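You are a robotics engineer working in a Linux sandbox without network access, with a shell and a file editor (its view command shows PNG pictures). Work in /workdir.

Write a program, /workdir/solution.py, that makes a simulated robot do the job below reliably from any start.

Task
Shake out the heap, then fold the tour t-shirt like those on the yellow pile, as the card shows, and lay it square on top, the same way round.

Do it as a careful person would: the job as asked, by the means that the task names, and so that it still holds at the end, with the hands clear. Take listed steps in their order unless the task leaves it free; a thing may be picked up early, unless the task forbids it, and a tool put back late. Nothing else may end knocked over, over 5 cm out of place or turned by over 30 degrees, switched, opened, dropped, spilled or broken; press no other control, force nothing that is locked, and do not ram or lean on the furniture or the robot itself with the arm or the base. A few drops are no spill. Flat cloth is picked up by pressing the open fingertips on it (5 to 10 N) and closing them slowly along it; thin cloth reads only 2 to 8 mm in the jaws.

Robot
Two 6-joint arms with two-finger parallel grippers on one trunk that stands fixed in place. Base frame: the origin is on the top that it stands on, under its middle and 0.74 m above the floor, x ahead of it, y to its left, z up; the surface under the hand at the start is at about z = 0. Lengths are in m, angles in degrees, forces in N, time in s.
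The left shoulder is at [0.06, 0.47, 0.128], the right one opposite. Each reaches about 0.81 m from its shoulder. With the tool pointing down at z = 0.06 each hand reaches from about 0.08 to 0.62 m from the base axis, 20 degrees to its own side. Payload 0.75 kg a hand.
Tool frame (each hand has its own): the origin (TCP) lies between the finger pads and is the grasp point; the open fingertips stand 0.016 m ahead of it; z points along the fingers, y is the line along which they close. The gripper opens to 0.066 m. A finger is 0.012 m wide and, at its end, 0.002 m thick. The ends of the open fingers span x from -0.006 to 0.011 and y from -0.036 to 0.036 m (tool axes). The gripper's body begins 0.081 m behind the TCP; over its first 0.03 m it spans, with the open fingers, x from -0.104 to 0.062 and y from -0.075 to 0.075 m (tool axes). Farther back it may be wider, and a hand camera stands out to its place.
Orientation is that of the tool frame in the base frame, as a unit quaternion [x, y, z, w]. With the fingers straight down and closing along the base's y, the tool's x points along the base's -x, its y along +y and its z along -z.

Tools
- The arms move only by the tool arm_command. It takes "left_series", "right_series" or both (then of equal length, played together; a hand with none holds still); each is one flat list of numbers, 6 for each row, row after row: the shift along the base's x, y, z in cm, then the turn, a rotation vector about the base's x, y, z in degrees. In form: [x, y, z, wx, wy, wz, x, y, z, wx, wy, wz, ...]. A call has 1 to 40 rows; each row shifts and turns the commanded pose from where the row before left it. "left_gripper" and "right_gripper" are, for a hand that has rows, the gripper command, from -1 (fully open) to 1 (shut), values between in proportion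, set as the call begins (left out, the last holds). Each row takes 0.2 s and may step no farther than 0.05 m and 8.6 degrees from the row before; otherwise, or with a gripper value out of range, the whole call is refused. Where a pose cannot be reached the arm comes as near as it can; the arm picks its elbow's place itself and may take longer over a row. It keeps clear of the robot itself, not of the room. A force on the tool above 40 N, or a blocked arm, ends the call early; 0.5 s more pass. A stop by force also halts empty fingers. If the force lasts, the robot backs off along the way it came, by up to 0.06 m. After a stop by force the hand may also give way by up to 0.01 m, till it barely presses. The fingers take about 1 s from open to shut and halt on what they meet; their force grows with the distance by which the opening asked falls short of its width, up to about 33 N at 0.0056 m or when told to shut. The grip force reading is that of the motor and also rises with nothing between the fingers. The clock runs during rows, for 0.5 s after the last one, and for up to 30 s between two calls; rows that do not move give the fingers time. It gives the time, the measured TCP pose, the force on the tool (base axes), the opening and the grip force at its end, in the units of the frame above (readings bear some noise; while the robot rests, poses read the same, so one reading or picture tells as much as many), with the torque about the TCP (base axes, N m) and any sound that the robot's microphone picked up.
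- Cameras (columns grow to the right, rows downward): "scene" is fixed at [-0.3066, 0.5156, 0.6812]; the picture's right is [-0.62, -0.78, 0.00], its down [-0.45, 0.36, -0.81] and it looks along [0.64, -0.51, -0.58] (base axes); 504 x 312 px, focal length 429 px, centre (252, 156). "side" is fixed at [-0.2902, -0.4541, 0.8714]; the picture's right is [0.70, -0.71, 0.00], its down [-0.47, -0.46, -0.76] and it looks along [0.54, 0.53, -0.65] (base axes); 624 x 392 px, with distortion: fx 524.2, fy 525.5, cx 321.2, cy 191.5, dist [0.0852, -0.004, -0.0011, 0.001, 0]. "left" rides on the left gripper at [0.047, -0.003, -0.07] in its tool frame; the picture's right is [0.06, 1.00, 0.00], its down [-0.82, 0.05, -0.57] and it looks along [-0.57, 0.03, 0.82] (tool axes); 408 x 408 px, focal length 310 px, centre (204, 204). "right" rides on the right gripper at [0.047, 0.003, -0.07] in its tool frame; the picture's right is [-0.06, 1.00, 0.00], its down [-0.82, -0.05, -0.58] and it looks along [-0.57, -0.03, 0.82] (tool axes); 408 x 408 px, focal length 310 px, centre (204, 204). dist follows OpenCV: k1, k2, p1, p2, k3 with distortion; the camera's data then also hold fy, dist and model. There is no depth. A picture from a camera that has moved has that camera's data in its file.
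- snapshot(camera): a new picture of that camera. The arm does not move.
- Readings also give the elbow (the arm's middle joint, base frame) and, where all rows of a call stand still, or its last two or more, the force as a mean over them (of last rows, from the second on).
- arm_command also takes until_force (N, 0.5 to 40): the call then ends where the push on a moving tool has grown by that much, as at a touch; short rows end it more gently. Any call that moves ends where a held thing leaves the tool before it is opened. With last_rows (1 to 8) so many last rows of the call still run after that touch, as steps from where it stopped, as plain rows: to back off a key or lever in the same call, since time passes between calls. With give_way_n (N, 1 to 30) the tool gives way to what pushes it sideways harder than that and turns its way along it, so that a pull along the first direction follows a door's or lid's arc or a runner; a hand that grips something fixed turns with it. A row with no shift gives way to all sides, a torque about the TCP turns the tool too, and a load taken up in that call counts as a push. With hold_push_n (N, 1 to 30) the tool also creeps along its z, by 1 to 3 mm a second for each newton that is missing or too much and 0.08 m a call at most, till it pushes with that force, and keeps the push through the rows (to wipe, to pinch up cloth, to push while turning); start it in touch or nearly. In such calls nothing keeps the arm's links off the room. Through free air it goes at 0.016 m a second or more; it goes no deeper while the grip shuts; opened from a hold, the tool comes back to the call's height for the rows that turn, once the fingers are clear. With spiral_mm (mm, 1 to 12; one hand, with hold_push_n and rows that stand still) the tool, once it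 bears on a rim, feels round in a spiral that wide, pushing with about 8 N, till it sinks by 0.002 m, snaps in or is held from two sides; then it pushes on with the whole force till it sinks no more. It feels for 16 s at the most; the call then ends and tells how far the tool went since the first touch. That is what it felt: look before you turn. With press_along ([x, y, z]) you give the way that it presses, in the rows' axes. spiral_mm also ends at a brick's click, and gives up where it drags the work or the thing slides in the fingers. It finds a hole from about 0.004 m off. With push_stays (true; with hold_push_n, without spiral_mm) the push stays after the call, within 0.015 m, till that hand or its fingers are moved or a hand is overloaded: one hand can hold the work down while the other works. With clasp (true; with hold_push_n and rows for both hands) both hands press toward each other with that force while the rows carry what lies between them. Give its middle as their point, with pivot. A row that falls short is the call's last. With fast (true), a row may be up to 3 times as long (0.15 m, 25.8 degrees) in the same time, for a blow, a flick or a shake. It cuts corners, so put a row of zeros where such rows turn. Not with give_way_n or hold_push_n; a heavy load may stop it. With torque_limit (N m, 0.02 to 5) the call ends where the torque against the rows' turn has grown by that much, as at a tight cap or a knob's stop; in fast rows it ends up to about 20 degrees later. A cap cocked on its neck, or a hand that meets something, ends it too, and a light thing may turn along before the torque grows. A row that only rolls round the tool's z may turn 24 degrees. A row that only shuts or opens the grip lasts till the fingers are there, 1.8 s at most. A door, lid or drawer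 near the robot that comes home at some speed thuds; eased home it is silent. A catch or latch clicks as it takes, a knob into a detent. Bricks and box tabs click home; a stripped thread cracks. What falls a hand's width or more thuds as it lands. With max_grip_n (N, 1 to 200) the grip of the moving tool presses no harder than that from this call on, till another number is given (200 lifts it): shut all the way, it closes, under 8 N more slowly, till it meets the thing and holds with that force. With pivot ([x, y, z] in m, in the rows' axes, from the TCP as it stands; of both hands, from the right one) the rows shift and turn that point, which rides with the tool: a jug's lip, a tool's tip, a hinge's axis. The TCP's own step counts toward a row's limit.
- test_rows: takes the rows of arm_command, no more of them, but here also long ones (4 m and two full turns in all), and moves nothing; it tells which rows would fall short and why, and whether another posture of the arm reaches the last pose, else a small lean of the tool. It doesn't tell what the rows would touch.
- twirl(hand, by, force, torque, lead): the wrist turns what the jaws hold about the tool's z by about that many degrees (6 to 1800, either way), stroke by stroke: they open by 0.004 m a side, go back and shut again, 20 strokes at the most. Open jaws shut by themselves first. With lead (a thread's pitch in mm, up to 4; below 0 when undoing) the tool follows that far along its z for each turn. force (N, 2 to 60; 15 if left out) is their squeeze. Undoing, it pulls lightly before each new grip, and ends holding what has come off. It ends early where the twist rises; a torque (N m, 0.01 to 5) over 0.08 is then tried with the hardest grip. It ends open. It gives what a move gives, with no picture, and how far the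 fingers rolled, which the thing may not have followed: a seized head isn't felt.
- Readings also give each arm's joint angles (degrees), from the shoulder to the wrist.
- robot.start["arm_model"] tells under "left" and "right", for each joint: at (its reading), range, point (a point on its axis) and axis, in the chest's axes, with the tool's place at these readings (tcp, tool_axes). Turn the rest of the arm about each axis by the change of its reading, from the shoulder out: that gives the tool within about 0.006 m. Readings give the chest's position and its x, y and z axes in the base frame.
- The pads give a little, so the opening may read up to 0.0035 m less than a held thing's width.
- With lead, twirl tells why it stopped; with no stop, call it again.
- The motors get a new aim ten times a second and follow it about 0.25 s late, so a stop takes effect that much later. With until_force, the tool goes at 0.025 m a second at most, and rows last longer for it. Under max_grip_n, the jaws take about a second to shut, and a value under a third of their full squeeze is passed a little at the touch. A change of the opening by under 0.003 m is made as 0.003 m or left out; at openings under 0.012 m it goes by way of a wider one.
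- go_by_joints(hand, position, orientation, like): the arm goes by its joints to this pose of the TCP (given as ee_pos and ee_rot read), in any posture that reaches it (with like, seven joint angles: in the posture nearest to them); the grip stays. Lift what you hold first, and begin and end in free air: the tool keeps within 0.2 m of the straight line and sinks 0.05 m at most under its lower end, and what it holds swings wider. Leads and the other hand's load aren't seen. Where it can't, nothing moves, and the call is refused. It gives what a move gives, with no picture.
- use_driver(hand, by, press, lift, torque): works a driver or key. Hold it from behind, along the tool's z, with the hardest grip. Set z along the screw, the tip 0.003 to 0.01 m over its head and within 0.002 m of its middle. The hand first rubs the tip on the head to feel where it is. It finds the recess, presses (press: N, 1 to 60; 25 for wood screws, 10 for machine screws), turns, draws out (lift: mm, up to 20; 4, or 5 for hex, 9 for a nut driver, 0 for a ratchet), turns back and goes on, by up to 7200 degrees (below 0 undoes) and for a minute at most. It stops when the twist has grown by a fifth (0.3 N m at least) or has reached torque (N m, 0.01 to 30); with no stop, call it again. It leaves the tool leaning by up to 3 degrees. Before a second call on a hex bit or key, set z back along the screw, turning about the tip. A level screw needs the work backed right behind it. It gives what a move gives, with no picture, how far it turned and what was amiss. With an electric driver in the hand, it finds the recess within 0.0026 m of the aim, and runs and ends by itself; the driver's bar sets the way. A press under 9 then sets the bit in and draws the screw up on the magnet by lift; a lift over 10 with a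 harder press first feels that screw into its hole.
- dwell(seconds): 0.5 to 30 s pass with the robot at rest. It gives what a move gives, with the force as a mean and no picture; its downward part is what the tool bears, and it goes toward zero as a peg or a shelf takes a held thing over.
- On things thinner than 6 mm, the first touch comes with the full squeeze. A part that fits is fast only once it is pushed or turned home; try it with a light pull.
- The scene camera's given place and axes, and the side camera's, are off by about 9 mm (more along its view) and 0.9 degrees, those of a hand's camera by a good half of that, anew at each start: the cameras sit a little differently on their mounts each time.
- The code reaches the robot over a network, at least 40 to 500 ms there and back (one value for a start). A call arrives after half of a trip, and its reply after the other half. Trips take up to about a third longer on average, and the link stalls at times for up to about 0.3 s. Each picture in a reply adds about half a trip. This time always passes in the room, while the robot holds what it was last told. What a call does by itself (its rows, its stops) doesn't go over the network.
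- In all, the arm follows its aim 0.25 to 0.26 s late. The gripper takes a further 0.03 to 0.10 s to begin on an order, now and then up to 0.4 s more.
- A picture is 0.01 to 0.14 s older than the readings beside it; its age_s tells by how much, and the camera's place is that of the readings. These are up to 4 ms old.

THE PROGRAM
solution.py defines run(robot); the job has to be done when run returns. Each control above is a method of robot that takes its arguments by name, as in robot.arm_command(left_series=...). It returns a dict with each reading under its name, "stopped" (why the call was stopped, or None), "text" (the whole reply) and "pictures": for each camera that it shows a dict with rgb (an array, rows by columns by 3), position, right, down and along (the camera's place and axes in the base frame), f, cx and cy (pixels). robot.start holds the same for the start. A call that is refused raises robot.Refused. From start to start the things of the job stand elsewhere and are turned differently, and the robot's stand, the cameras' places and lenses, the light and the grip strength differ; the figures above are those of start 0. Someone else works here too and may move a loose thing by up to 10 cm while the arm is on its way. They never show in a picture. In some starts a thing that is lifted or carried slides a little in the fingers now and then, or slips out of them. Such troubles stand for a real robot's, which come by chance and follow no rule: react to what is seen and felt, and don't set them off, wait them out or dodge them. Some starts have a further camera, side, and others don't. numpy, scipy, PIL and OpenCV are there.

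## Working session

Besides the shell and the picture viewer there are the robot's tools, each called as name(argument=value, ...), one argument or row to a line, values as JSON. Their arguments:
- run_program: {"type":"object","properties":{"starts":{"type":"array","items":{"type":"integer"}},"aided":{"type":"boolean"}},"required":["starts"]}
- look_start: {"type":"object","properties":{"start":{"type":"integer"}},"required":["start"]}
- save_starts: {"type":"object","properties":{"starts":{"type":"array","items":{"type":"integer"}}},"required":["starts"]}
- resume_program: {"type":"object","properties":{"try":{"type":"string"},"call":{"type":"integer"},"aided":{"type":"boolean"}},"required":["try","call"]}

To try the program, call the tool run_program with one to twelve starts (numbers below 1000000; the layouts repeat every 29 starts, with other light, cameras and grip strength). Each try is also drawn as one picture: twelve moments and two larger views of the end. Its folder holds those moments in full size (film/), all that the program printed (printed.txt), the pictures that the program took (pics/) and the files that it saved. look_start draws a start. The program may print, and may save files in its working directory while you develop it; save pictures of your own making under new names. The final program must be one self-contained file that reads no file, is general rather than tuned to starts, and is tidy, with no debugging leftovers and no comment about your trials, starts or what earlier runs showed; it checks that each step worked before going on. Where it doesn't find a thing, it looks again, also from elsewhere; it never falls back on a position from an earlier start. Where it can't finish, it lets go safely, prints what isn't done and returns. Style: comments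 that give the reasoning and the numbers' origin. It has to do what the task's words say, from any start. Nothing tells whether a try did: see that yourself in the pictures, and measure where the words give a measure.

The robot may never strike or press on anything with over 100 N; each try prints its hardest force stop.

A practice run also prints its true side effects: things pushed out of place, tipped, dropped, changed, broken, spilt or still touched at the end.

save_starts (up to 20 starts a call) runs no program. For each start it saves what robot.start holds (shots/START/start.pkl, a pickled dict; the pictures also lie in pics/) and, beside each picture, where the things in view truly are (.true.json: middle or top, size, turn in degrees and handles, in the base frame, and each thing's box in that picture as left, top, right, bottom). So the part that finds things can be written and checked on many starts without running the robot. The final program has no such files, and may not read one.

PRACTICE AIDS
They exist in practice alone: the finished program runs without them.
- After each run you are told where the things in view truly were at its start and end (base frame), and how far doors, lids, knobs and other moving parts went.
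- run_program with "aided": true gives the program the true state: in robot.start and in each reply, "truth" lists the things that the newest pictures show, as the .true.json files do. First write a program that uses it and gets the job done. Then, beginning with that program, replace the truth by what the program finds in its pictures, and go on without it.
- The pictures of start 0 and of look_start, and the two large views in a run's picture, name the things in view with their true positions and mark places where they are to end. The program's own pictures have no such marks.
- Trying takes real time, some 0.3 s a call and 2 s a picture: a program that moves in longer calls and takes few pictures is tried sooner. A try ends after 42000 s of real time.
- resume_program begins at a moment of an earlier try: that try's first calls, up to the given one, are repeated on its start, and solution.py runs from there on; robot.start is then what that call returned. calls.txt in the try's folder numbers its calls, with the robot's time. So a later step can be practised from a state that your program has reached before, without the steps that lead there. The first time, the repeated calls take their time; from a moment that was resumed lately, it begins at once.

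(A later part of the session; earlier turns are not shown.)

```bash
cd /workdir; ls; wc -l src/*.py dev/goC.py
```

```text
dev
old
pics
runs
shots
solution.py
src
src_B
start0
view
  155 src/10_kin.py
  242 src/20_cam.py
  188 src/30_arms.py
  216 src/40_see.py
   76 src/50_table.py
  142 src/60_hands.py
   73 src/70_job.py
  224 src/72_spread.py
  145 src/74_fold.py
   22 src/76_run.py
   73 dev/goC.py
 1556 total
```

```bash
cd /workdir; cat src/10_kin.py; ls src
```

```text
import itertools

import cv2
import numpy as np
from scipy.spatial import cKDTree
from scipy.spatial.transform import Rotation

HANDS = ("left", "right")
OTHER = {"left": "right", "right": "left"}
UP = np.array([0.0, 0.0, 1.0])


class Trouble(Exception):
    """A step did not have the effect that it should have had."""


# ---------------------------------------------------------------- geometry

def rx(deg):
    c, s = np.cos(np.radians(deg)), np.sin(np.radians(deg))
    return np.array([[1, 0, 0], [0, c, -s], [0, s, c]])


def ry(deg):
    c, s = np.cos(np.radians(deg)), np.sin(np.radians(deg))
    return np.array([[c, 0, s], [0, 1, 0], [-s, 0, c]])


def rz(deg):
    c, s = np.cos(np.radians(deg)), np.sin(np.radians(deg))
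    return np.array([[c, -s, 0], [s, c, 0], [0, 0, 1]])


def turn(vector):
    """Rotation matrix of a rotation vector in degrees."""
    return cv2.Rodrigues(np.radians(np.asarray(vector, float)))[0]


def turn_vector(matrix):
    return Rotation.from_matrix(matrix).as_rotvec(degrees=True)


def unit(v):
    v = np.asarray(v, float)
    return v / np.maximum(np.linalg.norm(v, axis=-1, keepdims=True), 1e-12)


def length(v):
    return np.linalg.norm(v, axis=-1)


def heading(v):
    return np.degrees(np.arctan2(v[1], v[0]))


def toward(deg):
    return rz(deg)[:2, 0]


def wrap(deg):
    return (deg + 180) % 360 - 180


def at(xy, z):
    return np.array([xy[0], xy[1], z], float)


# -------------------------------------------------------------- kinematics
# Link lengths, the upper arm's crank angle and the joint ranges are those of
# robot.start["arm_model"], less its third joint, which is locked. The elbow
# alone has less room than given there: it folds to 153 degrees.

SHOULDER = {"left": np.array([0.06, 0.47, 0.128]), "right": np.array([0.06, -0.47, 0.128])}
UPPER_ARM, FOREARM, HAND, CRANK = 0.3059, 0.300, 0.1997, 11.25
JOINT_LOW = np.array([-175.0, -104, 2, -175, -105, -175])
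JOINT_HIGH = np.array([175.0, 70, 153, 175, 126, 175])
FLANGE = np.array([[0.0, 0, 1], [0, 1, 0], [-1, 0, 0]])
TIP = 0.016          # the fingertips stand this far ahead of the TCP
FULL_OPENING = 0.066


def links(hand, q):
    """Elbow, wrist, TCP and tool axes at the joint angles q (right-handed on both arms)."""
    fore = rz(q[0]) @ ry(q[1] + q[2] - 90)
    elbow = SHOULDER[hand] + rz(q[0]) @ ry(q[1] + CRANK)[:, 2] * UPPER_ARM
    wrist = elbow + fore[:, 0] * FOREARM
    axes = fore @ rx(q[3]) @ ry(q[4]) @ rx(q[5]) @ FLANGE
    return elbow, wrist, wrist + axes[:, 2] * HAND, axes


def joints(hand, pos, axes):
    """Joint angles for a pose, elbow up and wrist bent forward; beyond reach, the arm is straight."""
    w = pos - axes[:, 2] * HAND - SHOULDER[hand]
    d = np.clip(length(w), 0.05, UPPER_ARM + FOREARM - 1e-6)
    raised = np.arccos((UPPER_ARM**2 + d * d - FOREARM**2) / (2 * UPPER_ARM * d))
    shoulder = np.degrees(np.arctan2(length(w[:2]), w[2]) - raised) - CRANK
    elbow = np.degrees(np.arccos((d * d - UPPER_ARM**2 - FOREARM**2) / (2 * UPPER_ARM * FOREARM))) + CRANK
    m = (rz(heading(w)) @ ry(shoulder + elbow - 90)).T @ axes @ FLANGE.T
    wrist = [np.arctan2(m[1, 0], -m[2, 0]), np.arccos(np.clip(m[0, 0], -1, 1)), np.arctan2(m[0, 1], m[0, 2])]
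    return np.array([heading(w), shoulder, elbow, *np.degrees(wrist)])


# A pose is [x, y, z, out, side, roll]: the TCP, how far the fingers lean from straight down
# (away from the shoulder, and to the left of that) and their roll; at roll 0 they close across
# the arm's own upright plane. Straight lines between such poses never wind the wrist up.

DOWN = ry(90) @ FLANGE
WRIST_REACH = UPPER_ARM + FOREARM - 0.018     # a quite straight elbow follows badly
WRIST_NEAR = 0.216      # with the elbow folded to 3 degrees from its stop


def place(point, out=0.0, side=0.0, roll=0.0):
    return np.r_[point, out, side, roll].astype(float)


def bearing(hand, point):
    return heading(np.asarray(point)[:2] - SHOULDER[hand][:2])


def axes_of(hand, pose):
    return rz(bearing(hand, pose)) @ turn((pose[4], -pose[3], 0)) @ DOWN @ rz(pose[5])


def pose_of(hand, pos, axes):
    local = rz(-bearing(hand, pos)) @ axes
    lean = unit(np.cross(-UP, local[:, 2])) * np.degrees(np.arccos(np.clip(-local[2, 2], -1, 1)))
    return place(pos, -lean[1], lean[0], heading((DOWN.T @ turn(-lean) @ local)[:, 0]))


def beyond(hand, pose, count=6):
    """How far a pose is out of reach in metres; a degree past the range of the first joints counts 1 mm."""
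    axes = axes_of(hand, pose)
    q = joints(hand, pose[:3], axes)
    past = np.maximum(JOINT_LOW + 3 - q, q - JOINT_HIGH + 3)[:count].max()
    return max(length(pose[:3] - axes[:, 2] * HAND - SHOULDER[hand]) - WRIST_REACH, past / 1000, 0)


def cramped(hand, pose):
    """Whether the fingers point out so far that the wrist is too near the shoulder, or nearly straight."""
    axes, outward = axes_of(hand, pose), pose[:3] - SHOULDER[hand]
    wrist, q = outward - axes[:, 2] * HAND, joints(hand, pose[:3], axes)
    return length(wrist) < WRIST_NEAR or wrist[:2] @ unit(outward[:2]) < 0.06 or q[4] * np.cos(np.radians(q[3])) < 18


def eased(hand, pose):
    """The pose, leaning as much out or in as its place calls for, rolled within range, or else drawn in."""
    pose = np.array(pose, float)
    while beyond(hand, pose, 5) > 0 and not cramped(hand, pose):
        pose[3] += 1
    while cramped(hand, pose) and pose[3] > -50:
        pose[3] -= 1
    rolled = pose[5] + wrap(joints(hand, pose[:3], axes_of(hand, pose))[5] - pose[5])
    pose[5] += np.clip(rolled, -170, 170) - rolled
    pose[:2] -= unit(pose[:2] - SHOULDER[hand][:2]) * beyond(hand, pose)
    return pose
10_kin.py
20_cam.py
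30_arms.py
40_see.py
50_table.py
60_hands.py
70_job.py
72_spread.py
74_fold.py
76_run.py
```

```bash
cd /workdir; cat src/30_arms.py src/60_hands.py src/70_job.py
```

```text
# -------------------------------------------------------------------- room

class Room:
    """What the arms have to keep clear of: card, pile, table, the cameras' post and each other."""
    MARGIN = 0.012
    # Balls (x, y, z, radius in tool axes) that fill the gripper's extents as described.
    GRIPPER = np.array([[0, -0.053, -0.098, 0.022], [0, 0.053, -0.098, 0.022], [0.037, 0, -0.1, 0.025],
                        [-0.078, 0, -0.103, 0.027], [-0.04, 0, -0.108, 0.03], [0, 0, -0.115, 0.037],
                        [0, 0, -0.16, 0.037], [0, -0.035, -0.045, 0.016], [0, 0.035, -0.045, 0.016]])
    POST, POST_FOOT, ARM_FOOT = 0.025, 0.05, 0.095      # radii
    # Small steps of a pose that count alike: leaning is preferred to leaving the place.
    STEPS = np.diag([0.0005, 0.0005, 0, 1, 1, 0])[[0, 1, 3, 4]]

    def __init__(self, solid=((9.0, 9.0, 0.0),)):
        self.solid = cKDTree(solid)

    def balls(self, hand, pose):
        axes = axes_of(hand, pose)
        elbow, wrist = links(hand, joints(hand, pose[:3], axes))[:2]
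        return (np.vstack([pose[:3] + self.GRIPPER[:, :3] @ axes.T, np.linspace(wrist, elbow, 10)]),
                np.r_[self.GRIPPER[:, 3], np.full(10, 0.035)])

    def gap(self, poses):
        """The least clearance of one or both arms; the fingertips themselves may touch."""
        balls = {h: self.balls(h, p) for h, p in poses.items()}
        gaps = []
        for hand, (points, radii) in balls.items():
            post = length(points[:, :2]) - np.where(points[:, 2] < 0.08, self.POST_FOOT, self.POST)
            foot = np.where(points[:, 2] < 0.19, length(points[:, :2] - SHOULDER[hand][:2]) - self.ARM_FOOT, 1)
            gaps.append((np.min([post, foot, points[:, 2], self.solid.query(points)[0]], axis=0) - radii).min())
        return min(*gaps, self.between(*balls.values()))

    @staticmethod
    def between(first, second=None):
        return (length(first[0][:, None] - second[0]) - first[1][:, None] - second[1]).min() if second else np.inf

    def cleared(self, poses, movable):
        """The poses, with those of the movable hands leaned and shifted till they are in reach and clear."""
        poses = {h: eased(h, p) if h in movable else p for h, p in poses.items()}
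        for _ in range(12):
            gap = self.gap(poses)
            if gap > self.MARGIN - 0.002:
                break
            gains = np.array([[self.gap({**poses, h: eased(h, poses[h] + s)}) - gap for s in self.STEPS]
                              for h in movable])
            if not gains.any():
                break
            steps = gains * min((self.MARGIN - gap) / (gains**2).sum(), 8 / abs(gains).max())
            poses.update({h: eased(h, poses[h] + s @ self.STEPS) for h, s in zip(movable, steps)})
        return poses


# -------------------------------------------------------------------- arms

ROW = 0.2                           # seconds
PLAIN_ROW, FAST_ROW = (0.049, 8.4), (0.147, 25.0)     # a little under the limits of a row
BRISK, CALM, GENTLE = 0.45, 0.24, 0.12    # speeds in m/s


class Arms:
    """Both arms, with the poses that they were last sent to, all in true (calibrated) terms."""

    def __init__(self, robot):
        self.robot, self.reply = robot, robot.start
        self.calibration = Calibration(set(robot.start["pictures"]) | set(HANDS))
        self.room = Room()
        self.opening = {h: robot.start[h + "_width"] for h in HANDS}
        self.aim, self.pose = {}, {}
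        self.take_readings()

    def take_readings(self):
        """After a stop the robot aims at where its hands are, and so must the next rows."""
        self.aim = {h: (np.array(self.reply[h + "_ee_pos"], float),
                        Rotation.from_quat(self.reply[h + "_ee_rot"]).as_matrix()) for h in HANDS}
        self.update_poses()

    def update_poses(self):
        self.pose = {h: pose_of(h, *self.calibration.true_tool(h, *self.aim[h])) for h in HANDS}

    def width(self, hand):
        return self.reply[hand + "_width"]

    def holds(self, hand):
        """Empty shut jaws read 0, and cloth in them 2 mm or more."""
        return self.opening[hand] == 0 and self.width(hand) > 0.0007

    def move(self):
        return Move(self)

    def play(self, paths, openings):
        """Run one row for each pose of the paths; returns why the robot stopped, if it did."""
        moving = [h for h in HANDS if h in openings or np.ptp(paths[h], axis=0).any()]
        aims = {h: [self.aim[h]] + [self.calibration.reading_for(h, p[:3], axes_of(h, p)) for p in paths[h][1:]]
                for h in moving or HANDS}
        rows = np.array([[np.r_[b[0] - a[0], turn_vector(b[1] @ a[1].T)] for a, b in zip(aim, aim[1:])]
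                         for aim in aims.values()])
        steps = np.stack([length(rows[..., :3]), length(rows[..., 3:])], axis=-1).max(axis=0)
        options = {"fast": True} if (steps > PLAIN_ROW).any() else {}
        parts = np.maximum(np.ceil((steps / FAST_ROW).max(axis=1)), 1).astype(int)
        rows = np.repeat(rows / parts[:, None], parts, axis=1) * [100, 100, 100, 1, 1, 1]
        options.update({h + "_gripper": 1 - 2 * w / FULL_OPENING for h, w in openings.items()})
        self.opening.update(openings)
        text = ""
        for first in range(0, rows.shape[1], 40):
            series = {h + "_series": r[first:first + 40].ravel().round(4).tolist() for h, r in zip(aims, rows)}
            self.reply = self.robot.arm_command(**series, **options)
            text += self.reply["text"]
            if self.reply["stopped"]:
                self.take_readings()
                return self.reply["stopped"]
        for hand in aims:
            self.aim[hand], self.pose[hand] = aims[hand][-1], paths[hand][-1]
            if hand + " hand out of reach" in text:
                self.anchor(hand)
        return None

    def anchor(self, hand):
        """A row that falls short shifts all that follow it; a move by joints sets the aim right again."""
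        pos, axes = self.aim[hand]
        try:
            self.reply = self.robot.go_by_joints(
                hand=hand, position=pos.tolist(), orientation=Rotation.from_matrix(axes).as_quat().tolist(),
                like=list(self.reply[hand + "_joint angles"]))
        except self.robot.Refused:
            self.take_readings()


class Move:
    """Legs of a movement of both hands, gathered so that they run without a halt between them."""

    def __init__(self, arms):
        self.arms = arms
        self.paths = {h: [arms.pose[h]] for h in HANDS}
        self.last = dict(arms.pose)

    def to(self, goals, speed=BRISK, rows=None):
        """A straight leg to a pose, or to a point with the fingers as they are, for each hand named."""
        room, named = self.arms.room, list(goals)
        self.last.update({h: np.r_[g, self.last[h][len(g):]] for h, g in goals.items()})
        first = {h: path[-1] for h, path in self.paths.items()}
        final = room.cleared({**first, **{h: self.last[h] for h in named}}, named)
        steps = {h: final[h] - first[h] for h in HANDS}
        if rows is None:
            rows = max(int(np.ceil(max(length(s[:3]) / (speed * ROW), length(s[3:]) / 21, 0.1)))
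                       for s in steps.values())
        for k in range(1, rows + 1):
            poses = room.cleared({h: first[h] + steps[h] * k / rows for h in HANDS}, named)
            for hand in HANDS:
                self.paths[hand].append(poses[hand])
        return self

    def by(self, shift, hands=HANDS, speed=BRISK, rows=None):
        return self.to({h: self.last[h][:3] + shift for h in hands}, speed, rows)

    def wait(self, seconds):
        for path in self.paths.values():
            path += [path[-1]] * round(seconds / ROW)
        return self

    def run(self, openings=None):
        return self.arms.play(self.paths, openings or {})


def fingertips(axes, opening):
    """The corners of both fingers' ends, from the TCP."""
    return np.array([[x, y * opening / 2, TIP] for x in (-0.004, 0.008) for y in (-1, 1)]) @ axes.T


def touching(hand, xy, axes, opening):
    """The pose with the middle between the fingertips over xy and the lowest of them on the table."""
    tips = fingertips(axes, opening)
    return pose_of(hand, at(xy - tips.mean(axis=0)[:2], -tips[:, 2].min()), axes)


def raised(poses, height):
    return {h: p + [0, 0, height, 0, 0, 0] for h, p in poses.items()}


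def viewing(hand, point, target, roll):
    """The pose at point, near the roll given, that shows the target just clear of the fingertips."""
    offset, camera = MOUNT[hand]
    axes = axes_of(hand, place(point, roll=roll))
    for _ in range(3):
        sight = unit(target - point - axes @ offset)
        axes = turn(np.degrees(np.cross(axes @ camera @ unit((0, -0.2, 1)), sight))) @ axes
    pose = pose_of(hand, point, axes)
    pose[5] = roll
    return pose
# ---------------------------------------------------------------- pinching

PRESS = 0.003       # aiming this far under the table makes the soft joints press with 5 to 10 N
RELEASE = 0.03      # wider open, low fingers would drag the cloth apart
COMB = 0.03         # takes the rear one of the opened fingers past the flap that they held
STILL_CLOSE = False


class Spot:
    """A pinch: one fingertip lands on the cloth at inner, the other one the opening farther outward.

    The closing line may be skewed from that heading by the angles given, at a cost.
    """

    def __init__(self, inner, outward, opening, skews):
        self.inner, self.outward, self.opening, self.skews = np.asarray(inner, float), outward, opening, skews
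        self.unroll = 0.0      # by how much the wrist will have to roll back afterwards

    def choices(self, room, hand):
        """Poses for the pinch with their cost, best first.

        Both fingertips have to bear, so the tool may lean about its closing line only.
        """
        found = []
        for skew in self.skews:
            middle = self.inner + toward(self.outward + skew) * self.opening / 2
            for flip in (-90, 90):
                upright = rz(self.outward + skew + flip) @ DOWN
                for lean in range(-42, 43, 6):
                    pose = touching(hand, middle, turn(upright[:, 1] * lean) @ upright, self.opening)
                    reached = abs(pose[5]) < 166 and beyond(hand, pose) == 0 and not cramped(hand, pose)
                    if reached and room.gap({hand: pose}) > room.MARGIN:
                        later = abs(pose[5] + skew - self.unroll)
                        winding = 0.05 * (abs(pose[5]) + later) + max(later - 160, 0)
                        found.append((abs(skew) + lean**2 / 30 + winding, pose))
        return sorted(found, key=lambda f: f[0])


def edge_spot(point, outward, grip, slack=30):
    """A pinch across an edge, which lifts it as a small flap and leaves no lasting crease.

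    One fingertip lands by grip inside the edge, the other one clear of it.
    """
    return Spot(point - toward(outward) * grip, outward, min(grip + 0.01, FULL_OPENING), range(-slack, slack + 1, 15))


CORNER_GRIP, CORNER_OPENING = 0.024, 0.034


def corner_spot(tip, pointing, line=None):
    """A pinch across the edge at a corner; at best square to the line to the other hand, if that is given."""
    outward = pointing if line is None else pointing + wrap(2 * (line + 90 - pointing)) / 2
    skews = [s for s in range(-165, 166, 15) if abs(outward + s - pointing) <= 75]
    return Spot(tip - CORNER_GRIP * toward(pointing), outward, CORNER_OPENING, skews)


def bound_for(spots, ends):
    """Tell the spots of both hands where they will be carried to."""
    turned = wrap(heading(ends["left"] - ends["right"]) - heading(spots["left"].inner - spots["right"].inner))
    for hand, spot in spots.items():
        spot.unroll = turned - bearing(hand, ends[hand]) + bearing(hand, spot.inner)
    return spots


def pinch_poses(room, spots):
    """The best poses for one hand's spot or both hands' spots, or None if there are none."""
    options = [[(cost, h, pose, room.balls(h, pose)) for cost, pose in s.choices(room, h)] for h, s in spots.items()]
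    for choice in sorted(itertools.product(*options), key=lambda c: sum(option[0] for option in c)):
        if room.between(*(option[3] for option in choice)) > room.MARGIN:
            return {hand: pose for _, hand, pose, _ in choice}
    return None


class Hands:
    """Pinching cloth, carrying it and letting it go."""

    def __init__(self, arms):
        self.arms = arms
        self.pinched, self.held = {}, {}      # the poses and the fingertips' places at the last pinch

    def pinch(self, spots, z=0.0):
        """Press the open fingertips on the cloth and shut them; a hand with no spot keeps out of the way."""
        arms = self.arms
        poses = pinch_poses(arms.room, spots)
        if poses is None:
            raise Trouble("the cloth is out of reach")
        poses = raised(poses, z)
        idle = {h: PARK[h] for h in HANDS if h not in spots and not arms.holds(h)}
        move = arms.move().to({**idle, **raised(poses, 0.09)}).to(raised(poses, 0.012), rows=2)
        move.to(raised(poses, 0.001 - PRESS), rows=1).wait(ROW)
        if move.run({h: s.opening for h, s in spots.items()}):
            raise Trouble("a hand met something on its way to the cloth")
        # The fingers need 0.3 s to begin and shut at their full opening a second; meanwhile they sink on.
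        seconds = 0.3 + max(s.opening for s in spots.values()) / FULL_OPENING
        if STILL_CLOSE:
            arms.move().to(raised(poses, -PRESS), rows=1).run()
            arms.move().wait(ROW).run({h: 0 for h in spots})
        else:
            arms.move().to(raised(poses, -PRESS - 0.0005), rows=round(seconds / ROW)).run({h: 0 for h in spots})
        self.pinched = dict(arms.pose)
        self.held = {h: (p[:3] + TIP * axes_of(h, p)[:, 2])[:2] for h, p in self.pinched.items()}
        self.check(*spots)

    def check(self, *hands):
        if self.arms.reply["stopped"] or not all(map(self.arms.holds, hands)):
            raise Trouble(self.arms.reply["stopped"] or "the cloth is not held")

    def skew(self, hand, line):
        """By how much the closing line at the pinch was off square to a heading."""
        return wrap(2 * (heading(axes_of(hand, self.pinched[hand])[:, 1]) - line - 90)) / 2

    def carrying(self, hand, xy, z, turned=0.0, lean=(0.0, 0.0)):
        """The pose with the fingertips at xy and z, turned by so much since the pinch.

        lean is the way in which the fingers point, seen from above, times their angle from upright.
        """
        first = self.pinched[hand]
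        roll = np.clip(first[5] + bearing(hand, xy) - bearing(hand, first) - turned, -165, 165)
        pose = eased(hand, place(at(xy, z + TIP), *(lean @ rz(bearing(hand, xy))[:2, :2]), roll))
        pose[:3] += TIP * (-UP - axes_of(hand, pose)[:, 2])
        return pose

    def pair(self, centre, way, span, z, tilt=0.0, lean=(0.0, 0.0), squared=1.0):
        """Poses for both hands, the left one lying toward way from the right one and higher by tilt.

        The share squared of the pinches' skew is rolled out, so that the jaws lie flat on hanging cloth.
        """
        line, half = heading(self.held["left"] - self.held["right"]), np.sqrt(span**2 - tilt**2) * toward(way) / 2
        return {h: self.carrying(h, centre + k * half, z + k * tilt / 2,
                                 wrap(way - line) - squared * self.skew(h, line), lean)
                for h, k in zip(HANDS, (1, -1))}

    def let_go(self, hands=HANDS, onward=None):
        """Open a little and draw the fingers back off the cloth, after combing its flap flat if a heading is given."""
        arms = self.arms
        low = [h for h in hands if arms.pose[h][2] < 0.14 or arms.opening[h] == 0]
        if low:
            move = arms.move().wait(ROW)
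            if onward is not None and COMB:
                move.wait(ROW).by(at(COMB * toward(onward), 0), low, rows=2)
            move.to({h: move.last[h][:3] - 0.05 * axes_of(h, arms.pose[h])[:, 2] for h in low}, rows=2)
            move.by(UP * 0.07, low, rows=1).run({h: max(arms.opening[h], RELEASE) for h in low})
# --------------------------------------------------------------------- job

# Poses from which the two hand cameras together see all of the table between pile, card and edge.
LOOK = {"left": place((0.37, 0.31, 0.49), 38, -9, -162), "right": place((0.18, -0.04, 0.48), 48, 24, 148)}
LEFT_LOOK = place((0.22, 0.26, 0.55), 46, -18, -153)      # the most that the left one sees alone
PARK = {"left": place((0.35, 0.42, 0.3), roll=-90), "right": place((0.28, -0.33, 0.3), roll=90)}
# Views of the table with much lean and roll between them, which the calibration needs.
SURVEY = {"left": [place((0.3, 0.3, 0.25), -20), place((0.33, 0.1, 0.22), -10), place((0.33, 0.1, 0.22), roll=-80),
                   place((0.2, 0.2, 0.42), 30, 0, -165), place((0.45, 0.44, 0.42), 35, 0, -165), LOOK["left"]],
          "right": [place((0.3, -0.35, 0.25), -20), place((0.3, -0.2, 0.22), -10), place((0.3, -0.2, 0.22), roll=80),
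                    place((0.33, -0.17, 0.42), 30, 0, 165), place((0.1, -0.22, 0.42), 30, 0, 165), LOOK["right"]]}


class Job:
    def __init__(self, robot):
        self.arms = Arms(robot)
        self.eyes, self.hands = Eyes(self.arms), Hands(self.arms)
        self.table = None

    def survey(self):
        """Calibrate, and find the pile, the card, the free table and the heap."""
        pictures = []
        for poses in zip(*SURVEY.values()):
            self.arms.move().to(dict(zip(HANDS, poses))).run()
            pictures += self.eyes.snap(*HANDS)
        fixed = self.eyes.snap(*self.eyes.fixed)
        self.fit = self.arms.calibration.fit(pictures + fixed)
        self.arms.update_poses()
        self.eyes.learn_wood(pictures + fixed)
        top = self.eyes.top(pictures)
        # The pile covers more of the table than the heap does, and shows its print.
        places = [GRID[mask].mean(axis=0) for mask in patches(top.yellow) if area(mask) > 0.015]
        self.table = Table(self.find_pile(places), top)
        self.arms.room = self.table.room
        return self.shirt_in(pictures)

    def find_pile(self, places):
        """Look at each place from two sides, and from two more if need be."""
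        for xy in places:
            pictures = []
            for picture in self.views_of(xy):
                pictures.append(picture)
                try:
                    return Pile(self.eyes, pictures)
                except Trouble:
                    continue
        raise Trouble("the pile is not found")

    def shirt_in(self, pictures):
        top = self.eyes.top(pictures)
        found = patches(top.yellow & ~self.table.pile.mask(0.015))
        if not found:
            raise Trouble("the shirt is not in sight")
        return Patch(found[0], top)

    def look(self):
        """Let go and look at the shirt from above."""
        self.hands.let_go()
        self.arms.move().to(LOOK).run({h: FULL_OPENING for h in HANDS})
        return self.shirt_in(self.eyes.snap(*HANDS))

    def look_past_right_hand(self):
        """Let go with the left hand only, and look at the shirt with its camera."""
        self.hands.let_go(["left"])
        self.arms.move().to({"left": LEFT_LOOK}).run({"left": FULL_OPENING})
        return self.shirt_in(self.eyes.snap("left", *self.eyes.fixed))

    def views_of(self, xy):
        """Pictures of a place on the pile by the right hand's camera, from one side after the other."""
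        for shift in ((0.08, 0.02), (-0.06, 0.0), (0.02, 0.08), (0.06, -0.06)):
            pose = viewing("right", at(xy + shift, 0.38), at(xy, 0.04), 160)
            self.arms.move().to({"right": pose}).run({"right": FULL_OPENING})
            yield self.eyes.snap("right")[0]
```

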